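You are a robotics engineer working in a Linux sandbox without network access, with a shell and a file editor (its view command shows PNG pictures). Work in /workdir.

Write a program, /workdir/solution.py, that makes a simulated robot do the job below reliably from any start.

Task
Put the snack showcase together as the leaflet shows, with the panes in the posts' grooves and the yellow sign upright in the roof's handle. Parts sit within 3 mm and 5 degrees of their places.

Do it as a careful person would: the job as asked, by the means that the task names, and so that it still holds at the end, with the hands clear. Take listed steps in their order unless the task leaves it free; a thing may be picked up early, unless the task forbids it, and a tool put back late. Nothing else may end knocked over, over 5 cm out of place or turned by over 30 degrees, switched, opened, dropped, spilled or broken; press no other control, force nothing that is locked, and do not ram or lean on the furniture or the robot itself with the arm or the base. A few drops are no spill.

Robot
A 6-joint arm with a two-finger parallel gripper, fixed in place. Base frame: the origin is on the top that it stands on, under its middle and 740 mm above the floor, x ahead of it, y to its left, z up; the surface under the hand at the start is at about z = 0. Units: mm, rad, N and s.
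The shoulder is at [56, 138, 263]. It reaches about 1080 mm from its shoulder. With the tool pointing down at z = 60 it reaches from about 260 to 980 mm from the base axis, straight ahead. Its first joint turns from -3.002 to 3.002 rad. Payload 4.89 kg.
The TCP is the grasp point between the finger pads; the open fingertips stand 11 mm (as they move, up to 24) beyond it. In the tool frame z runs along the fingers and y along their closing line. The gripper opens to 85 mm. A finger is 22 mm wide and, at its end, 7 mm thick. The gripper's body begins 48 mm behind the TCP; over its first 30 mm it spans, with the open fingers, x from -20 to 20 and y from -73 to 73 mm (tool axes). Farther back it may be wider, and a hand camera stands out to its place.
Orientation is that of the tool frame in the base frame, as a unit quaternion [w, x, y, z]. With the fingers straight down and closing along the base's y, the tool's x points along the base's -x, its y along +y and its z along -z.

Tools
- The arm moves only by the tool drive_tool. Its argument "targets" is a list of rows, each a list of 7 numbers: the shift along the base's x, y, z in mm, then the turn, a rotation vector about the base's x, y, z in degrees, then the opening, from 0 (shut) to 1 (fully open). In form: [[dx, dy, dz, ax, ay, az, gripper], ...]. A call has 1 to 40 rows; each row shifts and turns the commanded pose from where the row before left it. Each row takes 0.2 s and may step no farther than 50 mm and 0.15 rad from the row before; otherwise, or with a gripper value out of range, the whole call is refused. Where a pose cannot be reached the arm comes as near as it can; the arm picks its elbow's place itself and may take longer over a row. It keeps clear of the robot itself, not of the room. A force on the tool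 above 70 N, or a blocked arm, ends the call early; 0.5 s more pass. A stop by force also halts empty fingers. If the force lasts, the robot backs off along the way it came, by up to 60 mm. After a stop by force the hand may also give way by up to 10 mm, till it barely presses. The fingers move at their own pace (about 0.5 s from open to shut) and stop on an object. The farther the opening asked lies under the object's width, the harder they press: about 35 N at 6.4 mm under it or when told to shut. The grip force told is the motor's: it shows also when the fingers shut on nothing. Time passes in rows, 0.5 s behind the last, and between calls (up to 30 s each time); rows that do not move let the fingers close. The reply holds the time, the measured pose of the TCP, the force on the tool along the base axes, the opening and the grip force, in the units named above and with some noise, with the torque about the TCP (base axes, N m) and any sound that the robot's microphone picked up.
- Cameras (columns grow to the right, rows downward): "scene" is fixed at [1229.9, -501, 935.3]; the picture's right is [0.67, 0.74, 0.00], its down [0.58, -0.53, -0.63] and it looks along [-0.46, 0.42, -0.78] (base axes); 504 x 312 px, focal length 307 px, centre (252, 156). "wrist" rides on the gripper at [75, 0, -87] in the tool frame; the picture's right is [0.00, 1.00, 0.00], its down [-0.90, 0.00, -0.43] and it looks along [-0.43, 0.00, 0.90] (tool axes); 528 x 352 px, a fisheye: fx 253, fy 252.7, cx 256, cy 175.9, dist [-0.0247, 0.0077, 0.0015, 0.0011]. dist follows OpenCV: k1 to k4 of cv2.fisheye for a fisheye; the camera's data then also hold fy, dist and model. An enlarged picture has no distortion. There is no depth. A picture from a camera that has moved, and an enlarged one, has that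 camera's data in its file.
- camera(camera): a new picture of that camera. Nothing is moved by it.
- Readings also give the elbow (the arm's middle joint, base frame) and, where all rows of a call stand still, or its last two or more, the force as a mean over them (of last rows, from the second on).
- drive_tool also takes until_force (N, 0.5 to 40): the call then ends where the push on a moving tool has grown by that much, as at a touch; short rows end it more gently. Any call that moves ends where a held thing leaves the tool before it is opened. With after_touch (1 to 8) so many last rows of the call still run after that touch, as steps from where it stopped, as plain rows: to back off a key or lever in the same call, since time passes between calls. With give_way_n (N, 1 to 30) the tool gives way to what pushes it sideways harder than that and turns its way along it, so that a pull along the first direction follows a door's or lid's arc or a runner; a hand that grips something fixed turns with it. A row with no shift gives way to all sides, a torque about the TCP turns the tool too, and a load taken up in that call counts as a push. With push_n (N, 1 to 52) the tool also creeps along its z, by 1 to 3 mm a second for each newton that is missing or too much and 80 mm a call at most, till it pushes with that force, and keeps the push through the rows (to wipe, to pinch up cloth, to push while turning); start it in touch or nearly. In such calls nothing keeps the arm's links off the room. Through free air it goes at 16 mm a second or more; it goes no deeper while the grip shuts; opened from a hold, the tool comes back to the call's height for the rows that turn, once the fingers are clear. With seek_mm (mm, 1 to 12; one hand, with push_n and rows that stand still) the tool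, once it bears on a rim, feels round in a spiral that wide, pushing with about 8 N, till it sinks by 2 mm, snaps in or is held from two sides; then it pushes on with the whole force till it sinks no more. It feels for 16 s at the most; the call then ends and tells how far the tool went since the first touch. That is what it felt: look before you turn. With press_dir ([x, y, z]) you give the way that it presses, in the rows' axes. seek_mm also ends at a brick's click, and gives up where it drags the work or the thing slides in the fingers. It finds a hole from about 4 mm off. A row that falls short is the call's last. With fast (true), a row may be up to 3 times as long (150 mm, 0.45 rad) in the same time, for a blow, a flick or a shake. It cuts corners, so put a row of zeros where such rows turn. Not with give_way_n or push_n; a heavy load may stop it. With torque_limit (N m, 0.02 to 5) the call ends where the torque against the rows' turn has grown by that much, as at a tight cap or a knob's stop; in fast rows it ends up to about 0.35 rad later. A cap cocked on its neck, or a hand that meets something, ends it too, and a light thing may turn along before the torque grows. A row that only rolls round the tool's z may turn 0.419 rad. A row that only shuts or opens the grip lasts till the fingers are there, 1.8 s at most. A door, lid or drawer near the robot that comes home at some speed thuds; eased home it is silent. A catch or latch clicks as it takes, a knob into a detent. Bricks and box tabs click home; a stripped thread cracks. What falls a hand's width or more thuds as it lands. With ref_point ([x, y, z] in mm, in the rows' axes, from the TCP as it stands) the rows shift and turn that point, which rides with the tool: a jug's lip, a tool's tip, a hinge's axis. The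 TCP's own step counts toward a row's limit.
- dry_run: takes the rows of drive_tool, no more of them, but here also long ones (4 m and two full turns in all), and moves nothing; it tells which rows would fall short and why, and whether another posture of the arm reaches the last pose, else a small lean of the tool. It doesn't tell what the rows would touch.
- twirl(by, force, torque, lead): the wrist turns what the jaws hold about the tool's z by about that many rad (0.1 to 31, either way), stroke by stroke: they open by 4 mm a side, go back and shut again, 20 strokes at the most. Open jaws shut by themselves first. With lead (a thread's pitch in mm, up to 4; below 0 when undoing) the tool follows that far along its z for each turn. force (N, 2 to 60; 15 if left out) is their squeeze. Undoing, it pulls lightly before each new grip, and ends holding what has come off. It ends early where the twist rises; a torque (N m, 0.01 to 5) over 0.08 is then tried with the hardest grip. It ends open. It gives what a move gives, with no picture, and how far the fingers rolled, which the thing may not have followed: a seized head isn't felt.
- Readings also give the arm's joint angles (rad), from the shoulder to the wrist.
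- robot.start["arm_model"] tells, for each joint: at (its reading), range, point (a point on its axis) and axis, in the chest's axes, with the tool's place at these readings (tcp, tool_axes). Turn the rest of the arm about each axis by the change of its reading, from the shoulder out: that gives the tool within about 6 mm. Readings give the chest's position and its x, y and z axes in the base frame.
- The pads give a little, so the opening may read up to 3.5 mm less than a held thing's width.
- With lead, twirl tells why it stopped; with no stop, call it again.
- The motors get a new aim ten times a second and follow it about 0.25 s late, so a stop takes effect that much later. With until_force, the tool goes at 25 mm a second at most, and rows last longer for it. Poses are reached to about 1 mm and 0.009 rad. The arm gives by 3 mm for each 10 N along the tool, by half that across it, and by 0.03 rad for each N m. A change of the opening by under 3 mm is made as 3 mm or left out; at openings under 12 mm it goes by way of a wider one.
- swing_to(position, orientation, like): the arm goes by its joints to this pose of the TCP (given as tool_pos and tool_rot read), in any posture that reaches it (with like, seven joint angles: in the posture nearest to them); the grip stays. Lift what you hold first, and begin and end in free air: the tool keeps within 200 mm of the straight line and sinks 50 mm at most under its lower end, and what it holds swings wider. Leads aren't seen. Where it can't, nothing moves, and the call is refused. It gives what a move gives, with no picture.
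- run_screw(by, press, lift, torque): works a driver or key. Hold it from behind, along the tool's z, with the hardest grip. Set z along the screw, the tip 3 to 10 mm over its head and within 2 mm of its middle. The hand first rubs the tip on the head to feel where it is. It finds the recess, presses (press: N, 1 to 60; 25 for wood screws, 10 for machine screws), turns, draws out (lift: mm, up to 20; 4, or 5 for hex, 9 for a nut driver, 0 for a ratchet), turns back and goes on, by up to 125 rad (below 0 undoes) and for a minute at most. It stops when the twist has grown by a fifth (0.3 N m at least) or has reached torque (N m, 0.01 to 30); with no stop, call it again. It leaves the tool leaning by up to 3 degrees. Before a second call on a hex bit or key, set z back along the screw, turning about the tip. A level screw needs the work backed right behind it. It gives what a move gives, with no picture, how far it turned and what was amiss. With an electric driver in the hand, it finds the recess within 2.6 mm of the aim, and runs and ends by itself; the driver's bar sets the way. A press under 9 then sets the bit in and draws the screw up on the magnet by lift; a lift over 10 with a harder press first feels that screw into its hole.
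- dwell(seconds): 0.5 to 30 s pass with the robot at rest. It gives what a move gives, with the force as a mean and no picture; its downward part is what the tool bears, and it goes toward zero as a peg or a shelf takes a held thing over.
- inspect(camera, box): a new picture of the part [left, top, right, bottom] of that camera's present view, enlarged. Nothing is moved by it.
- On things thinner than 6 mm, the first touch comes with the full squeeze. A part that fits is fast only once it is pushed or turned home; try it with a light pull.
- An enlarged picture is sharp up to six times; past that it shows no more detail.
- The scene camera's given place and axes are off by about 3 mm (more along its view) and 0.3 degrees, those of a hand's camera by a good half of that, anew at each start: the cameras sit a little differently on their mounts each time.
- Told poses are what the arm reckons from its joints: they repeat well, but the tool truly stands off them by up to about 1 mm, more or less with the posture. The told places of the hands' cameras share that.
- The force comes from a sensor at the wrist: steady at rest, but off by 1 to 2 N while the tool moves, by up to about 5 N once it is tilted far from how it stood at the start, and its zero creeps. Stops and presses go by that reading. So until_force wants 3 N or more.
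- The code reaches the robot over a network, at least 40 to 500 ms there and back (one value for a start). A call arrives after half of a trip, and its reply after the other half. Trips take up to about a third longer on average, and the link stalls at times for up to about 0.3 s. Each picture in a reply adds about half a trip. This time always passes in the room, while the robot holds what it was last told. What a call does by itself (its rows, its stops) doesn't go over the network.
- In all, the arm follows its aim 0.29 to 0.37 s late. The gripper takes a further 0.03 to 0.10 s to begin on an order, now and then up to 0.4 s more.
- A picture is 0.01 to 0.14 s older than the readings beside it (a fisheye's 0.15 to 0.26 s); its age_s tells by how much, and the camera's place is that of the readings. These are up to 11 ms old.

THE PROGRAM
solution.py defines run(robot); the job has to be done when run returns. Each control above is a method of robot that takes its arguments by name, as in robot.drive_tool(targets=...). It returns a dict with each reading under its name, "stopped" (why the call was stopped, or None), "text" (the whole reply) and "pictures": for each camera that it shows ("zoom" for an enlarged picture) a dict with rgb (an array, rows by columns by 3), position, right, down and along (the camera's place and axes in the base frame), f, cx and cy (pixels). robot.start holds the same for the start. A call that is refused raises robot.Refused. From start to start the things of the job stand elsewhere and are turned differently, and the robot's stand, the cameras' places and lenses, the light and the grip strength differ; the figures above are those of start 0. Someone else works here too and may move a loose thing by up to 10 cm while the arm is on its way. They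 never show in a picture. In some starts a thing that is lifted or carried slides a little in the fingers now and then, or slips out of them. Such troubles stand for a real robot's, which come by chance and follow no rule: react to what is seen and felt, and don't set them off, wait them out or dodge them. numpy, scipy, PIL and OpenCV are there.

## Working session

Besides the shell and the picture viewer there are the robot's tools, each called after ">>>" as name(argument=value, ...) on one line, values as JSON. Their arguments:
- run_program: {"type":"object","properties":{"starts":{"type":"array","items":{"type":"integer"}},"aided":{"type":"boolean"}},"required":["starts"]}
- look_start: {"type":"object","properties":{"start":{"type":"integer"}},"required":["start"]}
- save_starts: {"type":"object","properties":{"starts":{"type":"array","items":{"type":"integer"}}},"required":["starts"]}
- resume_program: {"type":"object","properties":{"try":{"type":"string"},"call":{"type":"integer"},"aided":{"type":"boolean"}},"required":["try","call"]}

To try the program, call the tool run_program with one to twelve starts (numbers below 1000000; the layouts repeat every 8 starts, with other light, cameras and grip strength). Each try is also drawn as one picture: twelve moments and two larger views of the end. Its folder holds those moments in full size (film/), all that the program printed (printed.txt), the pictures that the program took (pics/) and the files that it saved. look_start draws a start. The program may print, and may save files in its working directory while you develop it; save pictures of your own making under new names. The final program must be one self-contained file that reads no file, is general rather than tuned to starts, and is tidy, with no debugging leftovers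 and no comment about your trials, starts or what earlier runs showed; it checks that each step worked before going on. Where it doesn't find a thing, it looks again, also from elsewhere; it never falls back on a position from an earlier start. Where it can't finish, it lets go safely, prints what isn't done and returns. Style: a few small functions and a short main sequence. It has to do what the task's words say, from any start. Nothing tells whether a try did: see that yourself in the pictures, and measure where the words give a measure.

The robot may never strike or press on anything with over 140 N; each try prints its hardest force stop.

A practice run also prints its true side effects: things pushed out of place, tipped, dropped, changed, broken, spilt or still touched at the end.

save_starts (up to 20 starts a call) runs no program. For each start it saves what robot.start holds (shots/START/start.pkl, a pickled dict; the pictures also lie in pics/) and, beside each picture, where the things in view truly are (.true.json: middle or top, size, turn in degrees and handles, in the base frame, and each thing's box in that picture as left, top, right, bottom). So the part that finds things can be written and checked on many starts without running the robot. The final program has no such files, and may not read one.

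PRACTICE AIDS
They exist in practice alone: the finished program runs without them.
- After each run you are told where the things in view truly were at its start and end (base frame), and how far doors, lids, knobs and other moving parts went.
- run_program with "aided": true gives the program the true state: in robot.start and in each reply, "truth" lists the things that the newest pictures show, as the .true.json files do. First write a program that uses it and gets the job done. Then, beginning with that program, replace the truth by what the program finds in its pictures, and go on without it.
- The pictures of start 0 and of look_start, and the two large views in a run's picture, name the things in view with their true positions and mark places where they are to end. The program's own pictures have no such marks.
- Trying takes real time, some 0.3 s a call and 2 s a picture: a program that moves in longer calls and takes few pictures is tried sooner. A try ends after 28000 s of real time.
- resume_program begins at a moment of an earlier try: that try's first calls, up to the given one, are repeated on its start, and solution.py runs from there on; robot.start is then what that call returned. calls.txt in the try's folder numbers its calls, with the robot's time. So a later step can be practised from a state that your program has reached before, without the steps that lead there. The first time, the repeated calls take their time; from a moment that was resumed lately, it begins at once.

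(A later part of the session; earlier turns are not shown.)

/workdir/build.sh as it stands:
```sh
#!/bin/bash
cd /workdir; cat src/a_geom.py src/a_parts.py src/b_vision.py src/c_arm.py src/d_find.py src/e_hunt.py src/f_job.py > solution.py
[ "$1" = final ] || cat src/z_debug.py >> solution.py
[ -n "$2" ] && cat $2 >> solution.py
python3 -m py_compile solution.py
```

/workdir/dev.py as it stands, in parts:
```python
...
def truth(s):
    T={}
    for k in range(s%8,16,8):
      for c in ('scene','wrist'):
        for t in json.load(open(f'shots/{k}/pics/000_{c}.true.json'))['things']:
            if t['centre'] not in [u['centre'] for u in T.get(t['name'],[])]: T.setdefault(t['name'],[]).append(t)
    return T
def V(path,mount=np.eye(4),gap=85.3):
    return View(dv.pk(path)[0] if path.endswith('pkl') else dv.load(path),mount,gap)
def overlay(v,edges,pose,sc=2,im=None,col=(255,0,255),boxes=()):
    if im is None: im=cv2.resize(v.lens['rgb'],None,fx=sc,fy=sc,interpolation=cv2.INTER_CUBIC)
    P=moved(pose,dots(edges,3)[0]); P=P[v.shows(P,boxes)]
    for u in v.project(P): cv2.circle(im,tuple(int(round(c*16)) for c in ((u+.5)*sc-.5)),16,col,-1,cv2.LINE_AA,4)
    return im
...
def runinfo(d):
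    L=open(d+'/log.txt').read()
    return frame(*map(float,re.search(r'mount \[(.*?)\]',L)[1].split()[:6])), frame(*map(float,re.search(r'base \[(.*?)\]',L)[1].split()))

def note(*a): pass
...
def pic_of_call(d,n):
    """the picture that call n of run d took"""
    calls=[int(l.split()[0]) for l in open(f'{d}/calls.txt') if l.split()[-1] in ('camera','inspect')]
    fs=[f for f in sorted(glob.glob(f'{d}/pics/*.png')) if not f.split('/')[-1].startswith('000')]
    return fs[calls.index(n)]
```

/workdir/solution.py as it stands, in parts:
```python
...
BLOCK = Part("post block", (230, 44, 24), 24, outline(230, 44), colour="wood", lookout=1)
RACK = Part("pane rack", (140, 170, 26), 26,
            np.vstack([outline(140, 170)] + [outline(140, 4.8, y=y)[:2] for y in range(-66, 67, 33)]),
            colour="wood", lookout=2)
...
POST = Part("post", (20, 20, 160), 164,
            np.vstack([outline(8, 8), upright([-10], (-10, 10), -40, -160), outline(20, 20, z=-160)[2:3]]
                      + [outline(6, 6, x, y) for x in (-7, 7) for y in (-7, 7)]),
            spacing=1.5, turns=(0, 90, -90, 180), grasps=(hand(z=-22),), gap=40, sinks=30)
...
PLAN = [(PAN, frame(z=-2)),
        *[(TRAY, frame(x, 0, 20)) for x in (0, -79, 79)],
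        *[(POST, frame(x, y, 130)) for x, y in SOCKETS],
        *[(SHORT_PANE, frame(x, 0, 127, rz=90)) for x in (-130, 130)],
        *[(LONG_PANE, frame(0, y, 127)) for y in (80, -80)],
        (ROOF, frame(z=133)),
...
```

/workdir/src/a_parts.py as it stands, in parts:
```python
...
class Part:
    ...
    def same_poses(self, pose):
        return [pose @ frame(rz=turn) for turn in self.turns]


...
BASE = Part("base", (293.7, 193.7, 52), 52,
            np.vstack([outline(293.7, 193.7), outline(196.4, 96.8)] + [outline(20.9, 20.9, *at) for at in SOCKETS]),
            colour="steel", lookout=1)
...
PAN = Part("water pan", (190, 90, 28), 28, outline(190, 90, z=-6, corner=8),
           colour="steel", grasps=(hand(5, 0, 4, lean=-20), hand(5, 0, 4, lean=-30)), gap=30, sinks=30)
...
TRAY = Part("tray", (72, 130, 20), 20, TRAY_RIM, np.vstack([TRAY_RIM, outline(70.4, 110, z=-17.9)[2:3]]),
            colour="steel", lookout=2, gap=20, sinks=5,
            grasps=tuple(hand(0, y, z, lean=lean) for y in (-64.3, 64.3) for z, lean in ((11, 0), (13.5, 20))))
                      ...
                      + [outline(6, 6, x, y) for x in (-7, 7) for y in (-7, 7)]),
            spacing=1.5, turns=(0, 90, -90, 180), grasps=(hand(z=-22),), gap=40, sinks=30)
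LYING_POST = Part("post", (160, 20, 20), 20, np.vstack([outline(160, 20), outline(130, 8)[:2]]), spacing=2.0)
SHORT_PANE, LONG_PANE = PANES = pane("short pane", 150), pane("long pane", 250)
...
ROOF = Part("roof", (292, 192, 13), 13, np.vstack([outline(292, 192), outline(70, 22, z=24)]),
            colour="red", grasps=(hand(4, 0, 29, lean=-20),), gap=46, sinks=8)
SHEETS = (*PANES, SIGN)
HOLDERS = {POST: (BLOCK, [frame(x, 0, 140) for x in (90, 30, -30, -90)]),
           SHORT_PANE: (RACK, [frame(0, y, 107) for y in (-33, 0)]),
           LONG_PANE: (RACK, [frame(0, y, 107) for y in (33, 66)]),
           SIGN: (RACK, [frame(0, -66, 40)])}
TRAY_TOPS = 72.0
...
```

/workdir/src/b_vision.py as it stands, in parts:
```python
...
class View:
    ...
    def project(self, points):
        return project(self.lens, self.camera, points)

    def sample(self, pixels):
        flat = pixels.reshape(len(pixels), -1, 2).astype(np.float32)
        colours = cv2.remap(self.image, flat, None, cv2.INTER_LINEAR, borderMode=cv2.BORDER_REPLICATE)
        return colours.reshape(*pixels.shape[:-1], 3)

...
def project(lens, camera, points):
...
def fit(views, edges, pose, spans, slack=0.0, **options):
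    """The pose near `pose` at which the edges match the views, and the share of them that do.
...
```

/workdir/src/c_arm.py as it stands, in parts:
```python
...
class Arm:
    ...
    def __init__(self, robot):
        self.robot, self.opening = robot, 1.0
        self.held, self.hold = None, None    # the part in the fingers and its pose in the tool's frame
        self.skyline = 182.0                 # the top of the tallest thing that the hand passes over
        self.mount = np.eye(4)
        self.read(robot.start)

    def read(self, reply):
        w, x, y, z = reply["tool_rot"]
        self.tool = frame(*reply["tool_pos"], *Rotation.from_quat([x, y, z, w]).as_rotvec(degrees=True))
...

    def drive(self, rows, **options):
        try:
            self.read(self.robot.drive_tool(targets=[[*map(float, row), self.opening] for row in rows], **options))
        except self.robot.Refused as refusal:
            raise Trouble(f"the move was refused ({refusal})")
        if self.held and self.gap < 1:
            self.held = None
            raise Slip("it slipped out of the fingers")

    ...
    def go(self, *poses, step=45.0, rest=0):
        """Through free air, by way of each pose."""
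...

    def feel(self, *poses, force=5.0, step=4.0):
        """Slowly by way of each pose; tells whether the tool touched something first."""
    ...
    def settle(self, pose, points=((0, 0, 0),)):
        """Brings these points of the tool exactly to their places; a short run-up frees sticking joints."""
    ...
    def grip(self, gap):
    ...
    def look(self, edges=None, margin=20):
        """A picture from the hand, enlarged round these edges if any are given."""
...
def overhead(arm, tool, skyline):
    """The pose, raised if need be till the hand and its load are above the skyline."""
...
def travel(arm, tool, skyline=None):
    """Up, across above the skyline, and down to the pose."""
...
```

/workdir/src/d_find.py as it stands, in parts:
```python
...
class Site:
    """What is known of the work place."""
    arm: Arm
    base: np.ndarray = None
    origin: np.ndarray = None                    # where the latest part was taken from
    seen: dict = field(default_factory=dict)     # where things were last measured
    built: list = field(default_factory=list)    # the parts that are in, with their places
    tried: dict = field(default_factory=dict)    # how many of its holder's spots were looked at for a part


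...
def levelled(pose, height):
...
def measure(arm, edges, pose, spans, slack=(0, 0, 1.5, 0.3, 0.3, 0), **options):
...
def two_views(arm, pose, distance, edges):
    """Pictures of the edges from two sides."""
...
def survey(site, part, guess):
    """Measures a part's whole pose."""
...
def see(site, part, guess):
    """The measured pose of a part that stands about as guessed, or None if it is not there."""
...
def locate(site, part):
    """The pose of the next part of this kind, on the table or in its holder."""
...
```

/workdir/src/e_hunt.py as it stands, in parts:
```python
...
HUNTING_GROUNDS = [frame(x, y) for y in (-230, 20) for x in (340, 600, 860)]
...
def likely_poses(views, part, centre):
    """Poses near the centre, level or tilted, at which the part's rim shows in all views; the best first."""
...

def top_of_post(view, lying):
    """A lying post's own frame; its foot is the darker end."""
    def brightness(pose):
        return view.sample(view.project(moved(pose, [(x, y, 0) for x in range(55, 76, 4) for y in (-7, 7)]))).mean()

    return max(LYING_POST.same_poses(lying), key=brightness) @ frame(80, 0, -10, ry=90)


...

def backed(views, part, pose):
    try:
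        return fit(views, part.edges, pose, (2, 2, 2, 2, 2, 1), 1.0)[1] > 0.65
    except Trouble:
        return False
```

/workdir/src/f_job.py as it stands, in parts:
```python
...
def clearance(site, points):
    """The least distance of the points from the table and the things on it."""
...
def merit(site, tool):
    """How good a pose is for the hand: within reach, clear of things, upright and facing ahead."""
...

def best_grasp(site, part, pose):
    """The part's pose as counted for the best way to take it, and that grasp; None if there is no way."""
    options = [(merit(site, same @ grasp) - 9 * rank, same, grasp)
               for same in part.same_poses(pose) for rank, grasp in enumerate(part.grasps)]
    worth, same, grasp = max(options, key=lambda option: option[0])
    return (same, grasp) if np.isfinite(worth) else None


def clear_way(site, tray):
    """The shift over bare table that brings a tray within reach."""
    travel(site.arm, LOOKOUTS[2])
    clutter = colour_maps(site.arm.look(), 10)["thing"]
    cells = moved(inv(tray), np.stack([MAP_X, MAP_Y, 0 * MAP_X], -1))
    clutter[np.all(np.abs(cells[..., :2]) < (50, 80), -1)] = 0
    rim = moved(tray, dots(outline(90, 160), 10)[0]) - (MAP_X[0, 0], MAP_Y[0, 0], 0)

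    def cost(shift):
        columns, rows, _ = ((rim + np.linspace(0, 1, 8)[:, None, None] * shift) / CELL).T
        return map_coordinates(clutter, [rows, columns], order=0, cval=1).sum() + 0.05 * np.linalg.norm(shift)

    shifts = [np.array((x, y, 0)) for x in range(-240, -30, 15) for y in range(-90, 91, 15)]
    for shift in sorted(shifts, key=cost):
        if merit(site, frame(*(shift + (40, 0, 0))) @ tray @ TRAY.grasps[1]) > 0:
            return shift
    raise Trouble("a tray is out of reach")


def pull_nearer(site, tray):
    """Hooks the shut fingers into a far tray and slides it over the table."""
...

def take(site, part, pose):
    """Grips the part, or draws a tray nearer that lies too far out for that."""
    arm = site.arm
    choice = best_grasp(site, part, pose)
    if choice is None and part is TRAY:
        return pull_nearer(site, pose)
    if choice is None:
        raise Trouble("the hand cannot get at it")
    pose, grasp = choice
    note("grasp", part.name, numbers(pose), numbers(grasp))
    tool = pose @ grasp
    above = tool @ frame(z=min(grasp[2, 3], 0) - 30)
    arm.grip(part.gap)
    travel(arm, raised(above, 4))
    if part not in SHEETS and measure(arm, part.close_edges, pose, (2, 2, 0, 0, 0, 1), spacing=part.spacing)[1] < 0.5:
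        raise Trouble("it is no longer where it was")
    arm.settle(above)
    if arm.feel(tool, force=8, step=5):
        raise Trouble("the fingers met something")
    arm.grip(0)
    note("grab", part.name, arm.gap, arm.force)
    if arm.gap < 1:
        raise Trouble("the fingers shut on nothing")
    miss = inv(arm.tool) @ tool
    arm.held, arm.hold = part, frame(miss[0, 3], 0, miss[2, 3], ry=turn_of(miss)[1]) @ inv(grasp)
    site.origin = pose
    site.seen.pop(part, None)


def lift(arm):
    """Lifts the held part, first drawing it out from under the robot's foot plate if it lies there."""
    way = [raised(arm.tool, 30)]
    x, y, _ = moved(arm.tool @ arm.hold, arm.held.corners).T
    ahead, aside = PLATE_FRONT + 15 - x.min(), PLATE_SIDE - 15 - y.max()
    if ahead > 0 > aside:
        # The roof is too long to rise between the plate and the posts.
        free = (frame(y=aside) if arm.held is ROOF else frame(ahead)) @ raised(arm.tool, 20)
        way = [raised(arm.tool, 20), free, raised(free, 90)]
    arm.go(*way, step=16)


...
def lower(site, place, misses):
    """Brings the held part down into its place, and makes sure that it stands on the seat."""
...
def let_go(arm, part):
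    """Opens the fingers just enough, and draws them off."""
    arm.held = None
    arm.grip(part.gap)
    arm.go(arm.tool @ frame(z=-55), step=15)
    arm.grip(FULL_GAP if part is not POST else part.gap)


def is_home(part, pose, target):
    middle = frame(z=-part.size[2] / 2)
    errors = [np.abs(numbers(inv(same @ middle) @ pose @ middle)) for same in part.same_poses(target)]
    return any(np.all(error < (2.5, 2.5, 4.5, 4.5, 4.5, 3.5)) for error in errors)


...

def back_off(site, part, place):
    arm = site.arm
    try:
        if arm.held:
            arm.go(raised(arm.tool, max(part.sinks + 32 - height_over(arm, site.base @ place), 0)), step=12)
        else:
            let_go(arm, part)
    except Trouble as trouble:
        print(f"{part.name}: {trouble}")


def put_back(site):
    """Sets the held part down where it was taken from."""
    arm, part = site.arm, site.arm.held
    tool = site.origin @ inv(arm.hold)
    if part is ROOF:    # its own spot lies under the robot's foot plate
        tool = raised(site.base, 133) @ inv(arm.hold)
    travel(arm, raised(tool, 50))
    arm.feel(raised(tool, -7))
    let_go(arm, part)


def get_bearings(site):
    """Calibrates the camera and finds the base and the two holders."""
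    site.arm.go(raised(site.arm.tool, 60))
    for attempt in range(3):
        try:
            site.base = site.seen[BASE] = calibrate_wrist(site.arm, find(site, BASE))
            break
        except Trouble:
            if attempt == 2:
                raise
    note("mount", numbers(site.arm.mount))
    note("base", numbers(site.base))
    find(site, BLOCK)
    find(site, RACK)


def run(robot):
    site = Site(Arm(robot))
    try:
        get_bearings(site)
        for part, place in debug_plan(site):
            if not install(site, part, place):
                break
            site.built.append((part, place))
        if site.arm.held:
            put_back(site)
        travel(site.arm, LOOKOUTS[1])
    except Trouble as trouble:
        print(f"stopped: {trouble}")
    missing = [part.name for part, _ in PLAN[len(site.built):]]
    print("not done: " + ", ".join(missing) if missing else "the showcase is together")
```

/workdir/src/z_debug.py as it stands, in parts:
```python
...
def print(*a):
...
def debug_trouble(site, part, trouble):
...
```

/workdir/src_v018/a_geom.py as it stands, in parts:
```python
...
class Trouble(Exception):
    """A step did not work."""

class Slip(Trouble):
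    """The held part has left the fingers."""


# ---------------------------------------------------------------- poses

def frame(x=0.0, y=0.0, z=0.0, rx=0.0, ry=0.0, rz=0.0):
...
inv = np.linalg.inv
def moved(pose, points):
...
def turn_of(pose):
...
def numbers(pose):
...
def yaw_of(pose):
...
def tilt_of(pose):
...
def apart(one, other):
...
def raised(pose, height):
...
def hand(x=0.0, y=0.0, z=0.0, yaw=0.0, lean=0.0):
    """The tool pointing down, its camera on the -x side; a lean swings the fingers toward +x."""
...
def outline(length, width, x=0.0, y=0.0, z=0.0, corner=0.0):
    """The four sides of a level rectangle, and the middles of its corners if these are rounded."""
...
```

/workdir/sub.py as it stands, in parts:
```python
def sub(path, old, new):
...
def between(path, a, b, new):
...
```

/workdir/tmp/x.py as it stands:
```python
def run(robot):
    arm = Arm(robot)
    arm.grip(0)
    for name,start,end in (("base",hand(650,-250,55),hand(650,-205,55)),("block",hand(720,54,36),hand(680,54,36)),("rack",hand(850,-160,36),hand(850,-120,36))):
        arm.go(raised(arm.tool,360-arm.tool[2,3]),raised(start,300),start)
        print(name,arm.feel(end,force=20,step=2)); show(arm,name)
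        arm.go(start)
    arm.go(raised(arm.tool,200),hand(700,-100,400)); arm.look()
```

```bash
cd /workdir && cat > tmp/lie.py <<'E'
exec(open('dev.py').read())
class A: pass
def nyaw(t): return (t['yaw']+90)%180-90
def lying(lean):
    e=np.radians(abs(lean)); up=24*np.sin(e)+11*np.cos(e)+2.5-10
    return hand(-np.sign(lean)*up,0,-15,lean=lean)
LE=(30,40,50,65,-55,-65,-80)
print([numbers(lying(l))[:3] for l in LE])
rng=np.random.default_rng(0); R=[]; TG=[]
for s in range(8):
    T=truth(s); P=lambda t,z:frame(*t['centre'][:2],z,rz=nyaw(t))
    arm=A(); arm.held=None; arm.skyline=182
    site=Site(arm); site.base=P(T['showcase base'][0],52); site.seen[BLOCK]=P(T['post block'][0],24)
    site.seen[RACK]=P(T['snack sign'][0],26)@frame(y=66)
    site.built=list(PLAN[:4])
    for part,place in PLAN[4:8]:
        tg=[max(merit(site,site.base@q@lying(l)) for q in POST.same_poses(place)) for l in LE]; TG.append(tg)
        n=0
        while n<25:
            a=site.seen[BLOCK][:3,3]; b=(site.base@place)[:3,3]; c=a+(b-a)*rng.random()+rng.normal(0,70,3)
            f=frame(c[0],c[1],20,rz=rng.uniform(0,360))
            pts=moved(f,[(x,0,0) for x in range(-80,81,10)])
            if clearance(site,pts)<12:
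                f=raised(f,52); pts=moved(f,[(x,0,0) for x in range(-80,81,10)])+(0,0,20); f=raised(f,20)
                if clearance(site,pts)<12 or np.any(np.abs((inv(site.base)@f)[:2,3])>(110,60)): continue
            n+=1; pose=f@frame(80,0,-10,ry=90)
            R.append([np.isfinite(max(merit(site,q@lying(l)) for q in POST.same_poses(pose))) and np.isfinite(t) for l,t in zip(LE,tg)])
        site.built.append((part,place))
R=np.array(R); print(LE); print('target ok',np.isfinite(TG).mean(0)); print('both',R.mean(0),'any',R.any(1).mean())
import itertools
for n in (2,3): print(sorted([(round(R[:,list(c)].any(1).mean(),2),[LE[i] for i in c]) for c in itertools.combinations(range(len(LE)),n)])[-3:])
E
python3 tmp/lie.py
```

```text
[array([-14.03,   0.  , -15.  ]), array([-16.35,   0.  , -15.  ]), array([-17.96,   0.  , -15.  ]), array([-18.9,   0. , -15. ]), array([ 18.47,   0.  , -15.  ]), array([ 18.9,   0. , -15. ]), array([ 18.05,   0.  , -15.  ])]
(30, 40, 50, 65, -55, -65, -80)
target ok [1.   1.   1.   0.72 1.   0.72 0.66]
both [0.35 0.38 0.44 0.45 0.41 0.36 0.38] any 0.61125
[(np.float64(0.53), [40, 65]), (np.float64(0.54), [50, 65]), (np.float64(0.55), [65, -55])]
[(np.float64(0.57), [40, 65, -80]), (np.float64(0.58), [50, 65, -80]), (np.float64(0.58), [65, -55, -80])]
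```

```bash
cd /workdir && python3 - <<'E'
from sub import *
sub('a_parts.py','''turns=(0, 90, -90, 180), grasps=(hand(z=-22),), gap=40, sinks=30)
LYING_POST = Part("post", (160, 20, 20), 20, np.vstack([outline(160, 20), outline(130, 8)[:2]]), spacing=2.0)''',
'''turns=(0, 90, -90, 180), gap=40, sinks=30,
            grasps=(hand(z=-22), hand(-18, z=-15, lean=50), hand(18.5, z=-15, lean=-55)))
LYING_POST = Part("post", (160, 20, 20), 20, np.vstack([outline(160, 20), outline(130, 8)[:2]]), turns=(0,), gap=40,
                  grasps=tuple(hand(x, 0, 8, yaw) for x in (0, -45, 45) for yaw in (0, 180)))
POST_IN_LYING = frame(80, 0, -10, ry=90)''')
sub('d_find.py','''    origin: np.ndarray = None                    # where the latest part was taken from
''','''    origin: np.ndarray = None                    # where the latest part was taken from
    bare: np.ndarray = None                      # a spot on the table that has been cleared
    blocked: list = field(default_factory=list)  # poses of the tool in which the fingers met something
''')
sub('c_arm.py','''        self.skyline = 182.0 ''','''        self.left_at = None                  # where the tool was when a part last left it
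        self.skyline = 182.0 ''')
sub('c_arm.py','''            self.held = None
            raise Slip("it slipped out of the fingers")''','''            self.held, self.left_at = None, self.tool
            raise Trouble("it slipped out of the fingers")''')
sub('a_geom.py','''class Slip(Trouble):
    """The held part has left the fingers."""


''','')
between('e_hunt.py','def top_of_post','','''def backed(views, part, pose):
    try:
        return fit(views, part.edges, pose, (2, 2, 2, 2, 2, 1), 1.0)[1] > 0.65
    except Trouble:
        return False


def post_from(arm, lying):
    """A lying post's own frame; its foot is the darker end."""
    view = arm.look(moved(lying, LYING_POST.edges))

    def brightness(pose):
        return view.sample(view.project(moved(pose, [(x, y, 0) for x in range(55, 76, 4) for y in (-7, 7)]))).mean()

    return max(lying, lying @ frame(rz=180), key=brightness) @ POST_IN_LYING


def hunt(site, part, *centres):
    """The pose of a part that lies astray, sought round these centres and then all over the table; or None."""
    shape = LYING_POST if part is POST else part
    known = [site.base @ place for built, place in site.built if built is part]
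    for centre in [*centres, *HUNTING_GROUNDS] if part not in SHEETS else []:
        views = two_views(site.arm, frame(*centre[:2, 3], 30), 430, outline(440, 400))
        for rough in likely_poses(views, shape, centre):
            note("rough", numbers(rough), backed(views, shape, rough))
            if any(apart(rough, other) < 15 for other in known) or not backed(views, shape, rough):
                continue
            pose, support = survey(site, shape, rough)
            note("hunt", part.name, numbers(pose), support)
            if support > 0.7 and all(apart(pose, other) > 15 for other in known):
                pose = levelled(pose, shape.rests) if pose[2, 3] < shape.rests + 3 else pose
                return post_from(site.arm, pose) if part is POST else pose
    return None


''')
between('f_job.py','def best_grasp','def clear_way','''def best_grasp(site, part, pose):
    """The part's pose as counted for the best way to take it, and that grasp; None if there is no way."""
    def worth(rank, tool):
        return merit(site, tool) - 9 * rank - 15 * any(apart(tool, other) < 10 for other in site.blocked)

    options = [(worth(rank, same @ grasp), same, grasp)
               for same in part.same_poses(pose) for rank, grasp in enumerate(part.grasps)]
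    best, same, grasp = max(options, key=lambda option: option[0])
    return (same, grasp) if np.isfinite(best) else None


''')
between('f_job.py','def take(','def lift(','''def lay_out(site, post):
    """Moves a post that lies in a tight spot to bare table, turned so that the hand can stand it up."""
    def worth(lying):
        return max(merit(site, same @ POST.grasps[1]) for same in POST.same_poses(lying @ POST_IN_LYING))

    take(site, LYING_POST, post @ inv(POST_IN_LYING))
    set_down(site, max((frame(*site.bare[:2, 3], LYING_POST.rests, rz=yaw) for yaw in range(0, 360, 30)), key=worth))


def take(site, part, pose):
    """Grips the part, or first moves it to where it can be gripped."""
    arm = site.arm
    choice = best_grasp(site, part, pose)
    if choice is None and part is TRAY:
        return pull_nearer(site, pose)
    if choice is None and part is POST and tilt_of(pose) > 45:
        return lay_out(site, pose)
    if choice is None:
        raise Trouble("the hand cannot get at it")
    pose, grasp = choice
    note("grasp", part.name, numbers(pose), numbers(grasp))
    tool = pose @ grasp
    above = tool @ frame(z=min(grasp[2, 3], 0) - 30)
    arm.grip(part.gap)
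    travel(arm, raised(above, 4))
    if part not in SHEETS and tilt_of(pose) < 45:
        if measure(arm, part.close_edges, pose, (2, 2, 0, 0, 0, 1), spacing=part.spacing)[1] < 0.5:
            raise Trouble("it is no longer where it was")
    arm.settle(above)
    if arm.feel(tool, force=8, step=5):
        site.blocked.append(tool)
        raise Trouble("the fingers met something")
    arm.grip(0)
    note("grab", part.name, arm.gap, arm.force)
    if arm.gap < 1:
        raise Trouble("the fingers shut on nothing")
    miss = inv(arm.tool) @ tool
    arm.held, arm.hold = part, frame(miss[0, 3], 0, miss[2, 3], ry=turn_of(miss)[1]) @ inv(grasp)
    site.origin = pose
    site.seen.pop(part, None)
    if part is TRAY and site.bare is None:
        site.bare = pose


''')
sub('f_job.py','''    arm.held = None
    arm.grip(part.gap)
    arm.go(arm.tool @ frame(z=-55), step=15)''','''    arm.held = None
    arm.grip(part.gap)
    arm.go(arm.tool @ frame(z=-55), step=15)''')
between('f_job.py','def is_home','def back_off','''def set_down(site, pose):
    """Sets the held part down at this pose."""
    arm = site.arm
    tool = pose @ inv(arm.hold)
    travel(arm, raised(tool, 50))
    arm.feel(raised(tool, -7))
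    arm.left_at = arm.tool
    let_go(arm, arm.held)


def is_home(part, pose, target):
    middle = frame(z=-part.size[2] / 2)
    errors = [np.abs(numbers(inv(same @ middle) @ pose @ middle)) for same in part.same_poses(target)]
    return any(np.all(error < (2.5, 2.8, 4.5, 5, 5, 4)) for error in errors)


def whereabouts(site, part, target):
    """Where a part is: still waiting, at its place, back in its holder or astray. None if it is not to be found."""
    if site.origin is None:
        try:
            return locate(site, part)
        except Trouble:
            return hunt(site, part)
    for guess in [target] + [site.origin] * (part in HOLDERS and tilt_of(site.origin) < 45):
        pose = see(site, part, guess)
        if pose is not None:
            return pose
    centres = [target, site.arm.left_at] if part is TRAY else [site.arm.left_at, target]
    return hunt(site, part, *[centre for centre in centres if centre is not None], site.origin)


def install(site, part, place):
    """Gets one part into its place, and tells whether it is seen there."""
    arm, misses, site.origin, site.arm.left_at = site.arm, 0, None, None
    for _ in range(12):
        try:
            if not arm.held:
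                target, misses = site.base @ place, 0
                pose = whereabouts(site, part, target)
                if pose is None or is_home(part, pose, target):
                    return pose is not None
                take(site, part, pose)
                if not arm.held:
                    continue
                lift(arm)
            lower(site, place, misses)
            let_go(arm, part)
            arm.skyline = max(arm.skyline, place[2, 3] + BASE.rests + 27 * (part is ROOF))
        except Trouble as trouble:
            print(f"{part.name}: {trouble}")
            debug_trouble(site, part, trouble)
            misses += 1
            back_off(site, part, place)
    return False


''')
between('f_job.py','def put_back','def get_bearings','')
sub('f_job.py','''        if site.arm.held:
            put_back(site)
''','''        if site.arm.held:    # the roof's own spot lies under the robot's foot plate
            set_down(site, raised(site.base, 133) if site.arm.held is ROOF else site.origin)
''')
E
grep -n "Slip" src/*.py
```

```text
(no output)
```

```bash
cd /workdir && cat > tmp/drop.py <<'E'

# ---- injected drops
import os as _os
_rng = np.random.default_rng(int.from_bytes(_os.urandom(4), "little"))
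_carry = carry
def carry(site, tool):
    arm = site.arm
    if DROPS.get(arm.held, 0) > 0 and (arm.held, len(site.built)) not in _dropped:
        DROPS[arm.held] -= 1; _dropped.add((arm.held, len(site.built)))
        part = arm.held
        share = _rng.uniform(0.3, 1.0)
        there = frame(*((1 - share) * (arm.tool[:3, 3] - tool[:3, 3]) * (1, 1, 0) + (*_rng.normal(0, 15, 2), 0))) @ tool
        there = frame(*there[:3, 3]) @ frame(rz=_rng.normal(0, 8)) @ frame(*-there[:3, 3]) @ there
        there = overhead(arm, there, TRAY_TOPS if part in (TRAY, PAN) else arm.skyline)
        _carry(site, there)
        note("DROP", part.name, numbers(inv(site.base) @ arm.tool @ arm.hold))
        arm.grip(part.gap); arm.grip(0)
    _carry(site, tool)
_dropped = set()
_hunt = hunt
def hunt(site, part, *c):
    out = _hunt(site, part, *c)
    r = site.arm.robot.camera(camera="wrist")
    if out is not None:
        mid = moved(out, (0, 0, -part.size[2] / 2))
        note("HUNTED", mid, "tilt", tilt_of(out), "yaw", yaw_of(out))
        T = r.get("truth") or []
        T = T["things"] if isinstance(T, dict) else T
        try: note("TRUTH", sorted([t for t in T if part.name.split()[-1] in t["name"] and "block" not in t["name"]], key=lambda t: np.linalg.norm(np.array(t["centre"]) - mid))[0])
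        except Exception as e: note("TRUTH?", e, str(T)[:300])
    return out
E
cat > tmp/x1.py <<'E'
DROPS = {PAN: 1, TRAY: 3, POST: 0}
def debug_plan(site): return PLAN[:4]
E
cat tmp/drop.py tmp/x1.py > tmp/x.py; ./build.sh dev tmp/x.py
```

```text
(no output)
```

>>> run_program(starts=[7,2], aided=true)

```text
start 7: the program ran to its end; ended at 569 s after 259 calls; force stops 0; side effects: none; picture: runs/020_start7/film.png
truly, at the start (base frame, mm): showcase base middle [596.0, -165.0, 29.0], turned -9.0 degrees; water pan middle [247.0, -17.0, 14.0], turned -21.0 degrees; snack tray middle [822.0, -174.0, 10.0], turned -2.0 degrees; snack tray middle [920.0, -222.0, 10.0], turned 6.0 degrees; snack tray middle [1079.0, -201.0, 10.0], turned 12.0 degrees; corner post middle [522.0, 20.0, 84.0], turned 8.0 degrees; corner post middle [582.0, 28.0, 84.0], turned 8.0 degrees; corner post middle [641.0, 36.0, 84.0], turned 8.0 degrees; corner post middle [701.0, 45.0, 84.0], turned 8.0 degrees; short pane middle [913.0, 29.0, 70.0], turned 35.0 degrees; short pane middle [894.0, 56.0, 70.0], turned 35.0 degrees; long pane middle [875.0, 83.0, 70.0], turned 35.0 degrees; long pane middle [856.0, 110.0, 70.0], turned 35.0 degrees; showcase roof middle [266.0, -212.0, 20.0], turned 1.0 degrees; snack sign middle [933.0, 0.0, 36.0], turned 35.0 degrees; post block middle [611.0, 32.0, 12.0], turned 8.0 degrees
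truly, at the end (base frame, mm): showcase base middle [596.0, -165.0, 29.0], turned -9.0 degrees; water pan middle [596.0, -165.0, 36.0], turned -9.0 degrees; snack tray middle [596.0, -167.0, 62.0], turned -9.0 degrees; snack tray middle [518.0, -154.0, 62.0], turned -9.0 degrees; snack tray middle [674.0, -179.0, 62.0], turned -9.0 degrees; corner post middle [522.0, 20.0, 84.0], turned 8.0 degrees; corner post middle [582.0, 28.0, 84.0], turned 8.0 degrees; corner post middle [641.0, 36.0, 84.0], turned 8.0 degrees; corner post middle [701.0, 45.0, 84.0], turned 8.0 degrees; short pane middle [913.0, 29.0, 70.0], turned 35.0 degrees; short pane middle [894.0, 56.0, 70.0], turned 35.0 degrees; long pane middle [875.0, 83.0, 70.0], turned 35.0 degrees; long pane middle [856.0, 110.0, 70.0], turned 35.0 degrees; showcase roof middle [266.0, -212.0, 20.0], turned 1.0 degrees; snack sign middle [933.0, 0.0, 36.0], turned 35.0 degrees; post block middle [611.0, 32.0, 12.0], turned 8.0 degrees
water pan: it slipped out of the fingers
tray: it slipped out of the fingers
tray: it slipped out of the fingers
tray: it slipped out of the fingers
not done: post, post, post, post, short pane, short pane, long pane, long pane, roof, sign

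start 2: the program ran to its end; ended at 1015 s after 589 calls; force stops 0; side effects: none; picture: runs/020_start2/film.png
truly, at the start (base frame, mm): showcase base middle [600.0, -129.0, 29.0], turned 9.0 degrees; water pan middle [262.0, -13.0, 14.0], turned 1.0 degrees; snack tray middle [827.0, -242.0, 10.0], turned 0.0 degrees; snack tray middle [931.0, -235.0, 10.0], turned 1.0 degrees; snack tray middle [1066.0, -224.0, 10.0], turned -11.0 degrees; corner post middle [541.0, 53.0, 84.0], turned -4.0 degrees; corner post middle [601.0, 49.0, 84.0], turned -4.0 degrees; corner post middle [661.0, 45.0, 84.0], turned -4.0 degrees; corner post middle [721.0, 42.0, 84.0], turned -4.0 degrees; short pane middle [958.0, -55.0, 70.0], turned -9.0 degrees; short pane middle [963.0, -22.0, 70.0], turned -9.0 degrees; long pane middle [968.0, 11.0, 70.0], turned -9.0 degrees; long pane middle [973.0, 43.0, 70.0], turned -9.0 degrees; showcase roof middle [271.0, -184.0, 20.0], turned 2.0 degrees; snack sign middle [953.0, -89.0, 36.0], turned -9.0 degrees; leaflet middle [318.0, 222.0, 133.0], turned -6.0 degrees
truly, at the end (base frame, mm): showcase base middle [600.0, -129.0, 29.0], turned 9.0 degrees; water pan middle [600.0, -129.0, 36.0], turned 9.0 degrees; snack tray middle [600.0, -130.0, 62.0], turned 9.0 degrees; snack tray middle [523.0, -143.0, 62.0], turned 9.0 degrees; snack tray middle [724.0, -129.0, 62.0], turned 5.0 degrees; corner post middle [541.0, 53.0, 84.0], turned -4.0 degrees; corner post middle [601.0, 49.0, 84.0], turned -4.0 degrees; corner post middle [661.0, 45.0, 84.0], turned -4.0 degrees; corner post middle [721.0, 42.0, 84.0], turned -4.0 degrees; short pane middle [958.0, -55.0, 70.0], turned -9.0 degrees;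 short pane middle [963.0, -22.0, 70.0], turned -9.0 degrees; long pane middle [968.0, 11.0, 70.0], turned -9.0 degrees; long pane middle [973.0, 43.0, 70.0], turned -9.0 degrees; showcase roof middle [271.0, -184.0, 20.0], turned 2.0 degrees; snack sign middle [953.0, -89.0, 36.0], turned -9.0 degrees; post block middle [631.0, 47.0, 12.0], turned -4.0 degrees
water pan: it slipped out of the fingers
water pan: the fingers met something
water pan: the fingers met something
tray: it slipped out of the fingers
tray: it slipped out of the fingers
tray: it is no longer where it was
tray: it is no longer where it was
tray: it is no longer where it was
tray: it slipped out of the fingers
tray: the fingers met something
tray: the fingers met something
tray: the fingers met something
tray: the fingers met something
tray: it is no longer where it was
tray: the fingers met something
tray: the fingers met something
tray: the fingers met something
tray: it is no longer where it was
tray: the fingers met something
not done: tray, post, post, post, post, short pane, short pane, long pane, long pane, roof, sign
```

```bash
cd /workdir && for s in 7 2; do echo == $s; grep -E "DROP|rough|hunt|HUNTED|TRUTH|!!|   at |see " runs/020_start$s/log.txt | sed 's/  */ /g; s/.name.: //; s/.box.*//' | cut -c1-190 | head -70; done
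```

```text
== 7
[37:89] DROP water pan [-157.24 32.23 62.7 -0.25 0.05 -9.3 ]
[39:92] !! water pan: it slipped out of the fingers
[39:92] at [ 449.9 -109.9 118.3] gap 0.0 F [-0.8 -0.7 -0.5] None
[48:106] see water pan [ 4.76 -2.89 3.76 -5.93 0.02 0.05] 0.63
[52:114] rough [ 428.93 -102.97 69.63 -8.56 -16.33 -14.44] True
[56:129] hunt water pan [ 428.28 -103.55 71.71 -4.64 -18.39 -13.88] 0.72
[57:129] HUNTED [ 432.52 -105.19 58.47] tilt 18.92 yaw -14.4
[57:129] TRUTH {'water pan', 'centre': [433.0, -105.0, 59.0], 'size': [190.0, 90.0, 28.0], 'yaw': -14.0, 'tilt': 19, 'foot_top_z': [14.0, 104.0]}
[78:172] see water pan [-0.01 -0.46 1.71 0.01 0.01 -0.01] 1.0
[91:202] DROP tray [ 24.86 -25.84 57.04 0.12 0.02 0.41]
[93:206] !! tray: it slipped out of the fingers
[93:206] at [ 606.2 -258.2 119.9] gap 0.0 F [-0.4 0.4 -0.3] None
[102:219] see tray [-0.73 -7.77 2.54 -3.11 -4.87 2.38] 0.25
[106:226] rough [ 617.62 -191.42 71.12 -11.38 -0.75 -13.31] True
[110:243] hunt tray [ 617.7 -191.98 73.51 -7.09 1.37 -13.53] 0.93
[111:243] HUNTED [ 617.32 -193.17 63.59] tilt 7.21 yaw -13.52
[111:243] TRUTH {'snack tray', 'centre': [618.0, -193.0, 63.0], 'size': [72.0, 130.0, 20.0], 'yaw': -14.0, 'tilt': 8, 'foot_top_z': [45.0, 82.0]}
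[137:293] see tray [-0.01 -2.17 -0.05 -0.22 0.51 0.27] 0.91
[149:322] DROP tray [21.34 7.41 57.62 0.1 0.23 6.38]
[151:325] !! tray: it slipped out of the fingers
[151:325] at [ 614.9 -225.6 120.8] gap 0.0 F [-0.5 -0.1 0.1] None
[160:339] see tray [ 7.05 0.68 2.75 1.78 -3.53 1.09] 0.32
[164:346] rough [ 615.73 -162.64 94.19 0.58 3.5 -3.35] True
[168:362] hunt tray [ 617.4 -163.19 92.17 0.13 -0.58 -2.24] 0.89
[169:362] HUNTED [ 617.5 -163.17 82.17] tilt 0.59 yaw -2.24
[169:362] TRUTH {'snack tray', 'centre': [618.0, -163.0, 82.0], 'size': [72.0, 130.0, 20.0], 'yaw': -3.0, 'tilt': 0, 'foot_top_z': [72.0, 92.0]}
[191:404] see tray [ 0.46 -2.77 0.41 0.56 -2.21 0.09] 0.93
[216:482] DROP tray [222.17 16.09 56.62 0.16 -0.09 -1.65]
[218:485] !! tray: it slipped out of the fingers
[218:485] at [ 829.5 -121.3 119.8] gap 0.0 F [-0.8 -0.2 0.4] None
[227:499] see tray [-7.15 3.7 -4.83 -0.27 -9.97 0.21] 0.36
[231:507] rough [ 818.15 -181.82 20.95 0.36 2.48 -11.21] True
[235:522] hunt tray [ 818.45 -182.47 20.41 -0.79 -1.72 -10.77] 0.96
[236:522] HUNTED [ 818.45 -182.47 10. ] tilt 0.0 yaw -10.78
[236:522] TRUTH {'snack tray', 'centre': [819.0, -183.0, 10.0], 'size': [72.0, 130.0, 20.0], 'yaw': -11.0, 'tilt': 0, 'foot_top_z': [0.0, 20.0]}
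[258:564] see tray [ 0. -1.32 -0.37 -0.36 0.14 -0.3 ] 0.95
[259:569] !! not done: post, post, post, post, short pane, short pane, long pane, long pane, roof, sign
== 2
[35:68] DROP water pan [-69.64 31.37 62.67 -0.05 -0.37 1.85]
[37:71] !! water pan: it slipped out of the fingers
[37:71] at [ 530.7 -109.2 119. ] gap 0.0 F [ 0.7 -0.5 0.6] None
[46:80] see water pan [ 4.36 -2.79 7.54 -2.15 0.21 -0.08] 0.58
[50:86] rough [ 529.27 -113.94 53.36 18.61 3.43 10.9 ] True
[54:102] hunt water pan [ 528.35 -114.05 61.74 18.82 2.25 10.84] 0.74
[55:102] HUNTED [ 527.38 -109.62 48.49] tilt 18.93 yaw 10.86
[55:102] TRUTH {'water pan', 'centre': [526.0, -111.0, 69.0], 'size': [190.0, 90.0, 28.0], 'yaw': 11.0, 'tilt': 4, 'foot_top_z': [52.0, 87.0]}
[60:110] !! water pan: the fingers met something
[60:110] at [ 543.5 -120.4 86.6] gap 30.1 F [ 1.2 -1. 0.9] stopped in row 4: the force on the tool changed by as much as was asked; the commanded pos
[69:120] see water pan [ 5.06 -2.9 6.79 -2.34 0.62 -0.23] 0.61
[73:126] rough [ 528.73 -114.44 53.95 18.09 0.21 10.99] True
[77:141] hunt water pan [ 528.15 -111.29 59.08 12.97 2.32 10.62] 0.8
[78:141] HUNTED [ 527.3 -108.22 45.45] tilt 13.16 yaw 10.54
[78:141] TRUTH {'water pan', 'centre': [526.0, -111.0, 69.0], 'size': [190.0, 90.0, 28.0], 'yaw': 11.0, 'tilt': 4, 'foot_top_z': [52.0, 87.0]}
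[83:150] !! water pan: the fingers met something
[83:150] at [ 543.2 -115.2 85.9] gap 30.1 F [ 0.8 -0.8 1.2] stopped in row 4: the force on the tool changed by as much as was asked; the commanded pos
[92:159] see water pan [ 4.47 -3.04 6.87 -1.71 0.12 -0.02] 0.57
[96:165] rough [ 524.85 -111.04 80.95 -1.67 -0.93 10.76] True
[100:180] hunt water pan [ 525.55 -111.61 84.07 1.37 -0.01 11.04] 0.82
[101:180] HUNTED [ 525.52 -111.28 70.08] tilt 1.37 yaw 11.04
[101:180] TRUTH {'water pan', 'centre': [526.0, -111.0, 69.0], 'size': [190.0, 90.0, 28.0], 'yaw': 11.0, 'tilt': 4, 'foot_top_z': [52.0, 87.0]}
[123:213] see water pan [-0.15 0.1 2.2 0. 0.05 -0.21] 0.97
[136:235] DROP tray [137.73 -88.92 57.11 0.45 -0.15 -2.45]
[138:238] !! tray: it slipped out of the fingers
[138:238] at [ 757.6 -259.7 119.3] gap 0.0 F [ 0.7 -0.9 -0.3] None
[147:247] see tray [-1.86 1.31 -1.21 -3.94 -2.25 2.25] 0.18
[151:252] rough [ 755.92 -266.45 44.57 24.98 0.56 16.8 ] True
[155:267] hunt tray [ 755.34 -267.36 46.73 25.19 2.36 16.1 ] 0.9
[156:267] HUNTED [ 754.34 -263.21 37.68] tilt 25.22 yaw 16.67
[156:267] TRUTH {'snack tray', 'centre': [755.0, -262.0, 37.0], 'size': [72.0, 130.0, 20.0], 'yaw': 17.0, 'tilt': 25, 'foot_top_z': [0.0, 73.0]}
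[179:301] see tray [ 0.42 -0.05 -0.48 -1.01 0.21 -0.89] 0.89
[192:323] !! tray: it slipped out of the fingers
[192:323] at [ 826.8 -283.6 121.9] gap 0.0 F [-0.1 -0.9 -0.8] stopped in row 6: the held thing left the tool; the commanded pose is now the measured one
[201:333] see tray [ 4.75 -0.55 4.68 0.41 -6.61 -0.39] 0.32
[205:339] rough [ 609.19 -129.06 33.91 1.8 -4.23 9.55] True
[209:356] hunt tray [ 602.65 -130.18 41.63 0.32 -3.41 8.85] 0.81
[210:356] HUNTED [ 603.24 -130.08 31.65] tilt 3.42 yaw 8.85
[210:356] TRUTH {'snack tray', 'centre': [601.0, -130.0, 62.0], 'size': [72.0, 130.0, 20.0], 'yaw': 9.0, 'tilt': 0, 'foot_top_z': [52.0, 72.0]}
[213:361] !! tray: it is no longer where it was
[213:361] at [ 610.47 -193.64 86.57] gap 19.5 F [ 0.3 -0.5 0.4] None
[222:371] see tray [ 4.72 3.1 6.1 0.17 -4.29 -0.49] 0.32
[226:376] rough [ 609.14 -128.61 34.18 1.35 -2.8 9.17] True
[230:392] hunt tray [ 602.88 -130.71 41.08 0.12 0.24 8.75] 0.71
[231:392] HUNTED [ 602.83 -130.69 31.08] tilt 0.27 yaw 8.75
[231:392] TRUTH {'snack tray', 'centre': [601.0, -130.0, 62.0], 'size': [72.0, 130.0, 20.0], 'yaw': 9.0, 'tilt': 0, 'foot_top_z': [52.0, 72.0]}
[234:398] !! tray: it is no longer where it was
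[234:398] at [ 612.8 -194.06 85.33] gap 20.5 F [ 0. -1.2 -0.4] None
[243:407] see tray [ 4.32 6.12 7.54 0.46 -4.32 -0.36] 0.32
[247:413] rough [ 609.4 -129.27 34.45 0.94 -1.79 9.79] True
[251:425] hunt tray [ 602.51 -130.43 42.43 0.77 -3.56 8.79] 0.78
[252:425] HUNTED [ 603.12 -130.25 32.45] tilt 3.64 yaw 8.81
[252:425] TRUTH {'snack tray', 'centre': [601.0, -130.0, 62.0], 'size': [72.0, 130.0, 20.0], 'yaw': 9.0, 'tilt': 0, 'foot_top_z': [52.0, 72.0]}
[255:431] !! tray: it is no longer where it was
[255:431] at [ 610.24 -194.2 86.78] gap 19.5 F [-0.2 -1. 0.4] None
[264:440] see tray [ 4.89 1.59 3.32 0.23 -8.35 -0.42] 0.32
[268:445] rough [ 609.78 -129.33 32.92 1.39 -3.22 9.08] True
[272:463] hunt tray [ 602.8 -129.68 41.88 -1.01 -1.89 9.19] 0.68
[272:463] rough [ 598.95 -129.74 74.29 -1.2 1.71 9.18] True
[272:463] rough [ 601.81 -121.63 55.85 -1.51 10.99 6.26] True
[276:469] hunt tray [ 597.58 -122.42 60.06 -3.08 5.25 8.4 ] 0.59
[276:469] rough [ 606.33 -132.09 46.71 13.51 1.96 8.58] True
[280:474] hunt tray [ 603.22 -130. 45.31 7.35 4.63 9.81] 0.68
[280:474] rough [ 605.31 -133.69 61.37 -0.39 -1.9 8.06] True
[280:474] rough [645.73 -92.91 91.51 3.56 24.34 10.44] True
[284:480] hunt tray [651.13 -88.96 88.53 3.6 24.63 11.98] 0.42
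[284:480] rough [ 581.62 -125.25 111.25 8.17 8.34 11.09] False
[284:480] rough [ 673.79 -102.33 31.77 1.42 13.95 10.89] True
[288:486] hunt tray [669.55 -97.4 27.55 3.69 11.64 11.08] 0.41
[292:492] rough [ 906.11 -230.44 22.05 -0.54 2.71 -0.16] True
```

```bash
cd /workdir && grep -E "DROP|hunt |TRUTH|!!" runs/020_start2/log.txt | sed 's/  */ /g; s/.name.: //; s/.box.*//' | cut -c1-150 | sed -n '36,70p'; grep -E "^\[(54|77|209|230|100):" runs/020_start2/log.txt | grep fit | cut -c1-140
```

```text
[367:642] !! tray: the fingers met something
[384:674] hunt tray [ 525.52 -143.29 45.51 1.67 -0.01 8.92] 0.81
[385:674] TRUTH {'snack tray', 'centre': [523.0, -143.0, 62.0], 'size': [72.0, 130.0, 20.0], 'yaw': 9.0, 'tilt': 0, 'foot_top_z': [52.0, 72.0]}
[391:684] !! tray: the fingers met something
[408:716] hunt tray [ 725.7 -128.42 42.82 0.45 -3.13 5.11] 0.76
[409:716] TRUTH {'snack tray', 'centre': [724.0, -129.0, 62.0], 'size': [72.0, 130.0, 20.0], 'yaw': 5.0, 'tilt': 0, 'foot_top_z': [52.0, 72.0]}
[414:725] !! tray: the fingers met something
[431:753] hunt tray [ 525.63 -143.2 45.01 1.53 0.04 8.9 ] 0.76
[432:753] TRUTH {'snack tray', 'centre': [523.0, -143.0, 62.0], 'size': [72.0, 130.0, 20.0], 'yaw': 9.0, 'tilt': 0, 'foot_top_z': [52.0, 72.0]}
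[437:761] !! tray: the fingers met something
[454:791] hunt tray [ 523.73 -144.54 42.17 0.05 -4.44 8.78] 0.67
[458:798] hunt tray [ 726. -129.42 42.19 1.14 -3.04 5.08] 0.76
[459:798] TRUTH {'snack tray', 'centre': [724.0, -129.0, 62.0], 'size': [72.0, 130.0, 20.0], 'yaw': 5.0, 'tilt': 0, 'foot_top_z': [52.0, 72.0]}
[462:803] !! tray: it is no longer where it was
[479:834] hunt tray [ 525.66 -143.01 44.92 1.21 -0.13 8.91] 0.84
[480:834] TRUTH {'snack tray', 'centre': [523.0, -143.0, 62.0], 'size': [72.0, 130.0, 20.0], 'yaw': 9.0, 'tilt': 0, 'foot_top_z': [52.0, 72.0]}
[485:842] !! tray: the fingers met something
[502:874] hunt tray [ 525.51 -143.07 45.01 1.59 -0.56 8.94] 0.88
[503:874] TRUTH {'snack tray', 'centre': [523.0, -143.0, 62.0], 'size': [72.0, 130.0, 20.0], 'yaw': 9.0, 'tilt': 0, 'foot_top_z': [52.0, 72.0]}
[509:884] !! tray: the fingers met something
[526:914] hunt tray [ 725.77 -128.72 43.44 1.16 -2.57 5.02] 0.66
[530:920] hunt tray [ 603.48 -129.67 43.64 2.53 0.62 8.93] 0.73
[531:920] TRUTH {'snack tray', 'centre': [601.0, -130.0, 62.0], 'size': [72.0, 130.0, 20.0], 'yaw': 9.0, 'tilt': 0, 'foot_top_z': [52.0, 72.0]}
[538:932] !! tray: the fingers met something
[555:962] hunt tray [ 726.94 -129.18 44.82 1.94 1.74 5.14] 0.74
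[556:962] TRUTH {'snack tray', 'centre': [724.0, -129.0, 62.0], 'size': [72.0, 130.0, 20.0], 'yaw': 5.0, 'tilt': 0, 'foot_top_z': [52.0, 72.0]}
[559:968] !! tray: it is no longer where it was
[576:998] hunt tray [ 525.33 -142.83 44.74 1.39 -0.71 9.04] 0.89
[577:998] TRUTH {'snack tray', 'centre': [523.0, -143.0, 62.0], 'size': [72.0, 130.0, 20.0], 'yaw': 9.0, 'tilt': 0, 'foot_top_z': [52.0, 72.0]}
[583:1008] !! tray: the fingers met something
[589:1015] !! not done: tray, post, post, post, post, short pane, short pane, long pane, long pane, roof, sign
[54:102]   fit13 n=8 [ 528.35 -114.05   61.74] 10.86 d [-1.15  2.76  7.87  0.09 -1.19  0.14] sup 0.74
[77:141]   fit18 n=8 [ 528.15 -111.29   59.08] 10.54 d [ 0.16  4.63  3.89 -4.89  2.5  -0.75] sup 0.80
[100:180]   fit23 n=8 [ 525.55 -111.61   84.07] 11.04 d [ 0.62 -0.79  3.1   3.11  0.63  0.26] sup 0.82
[209:356]   fit41 n=8 [ 602.65 -130.18   41.63] 8.85 d [-6.03  0.18  8.2  -1.43  0.93 -0.66] sup 0.81
[230:392]   fit46 n=8 [ 602.88 -130.71   41.08] 8.75 d [-6.17 -0.94  7.24 -0.99  3.12 -0.43] sup 0.71
```

```bash
cd /workdir && cat > tmp/h2.py <<'E'
exec(open('dev.py').read())
d='runs/020_start2'; mount,base=runinfo(d)
def two(call): return [V(pic_of_call(d,c),mount,30) for c in (call-2,call)]
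ims=[]
for call,part,pose in ((54,PAN,frame(528.35,-114.05,61.74,18.82,2.25,10.84)),(209,TRAY,frame(602.65,-130.18,41.63,0.32,-3.41,8.85))):
    vs=two(call); print([(v.camera[:3,3],v.image.shape) for v in vs])
    for v in vs:
        im=overlay(v,part.edges,pose,1.0); im=cv2.copyMakeBorder(im,0,max(0,420-im.shape[0]),0,max(0,560-im.shape[1]),0)[:420,:560]; ims.append(im)
cv2.imwrite('tmp/m.png',np.vstack([np.hstack(ims[:2]),np.hstack(ims[2:])])[:,:,::-1])
E
python3 tmp/h2.py
```

```text
[(array([ 472.71, -196.45,  308.58]), (528, 528, 3)), (array([516.11, -45.35, 309.08]), (528, 528, 3))]
[(array([ 556.7 , -209.05,  308.48]), (528, 528, 3)), (array([602.7 , -60.25, 308.18]), (528, 528, 3))]
```

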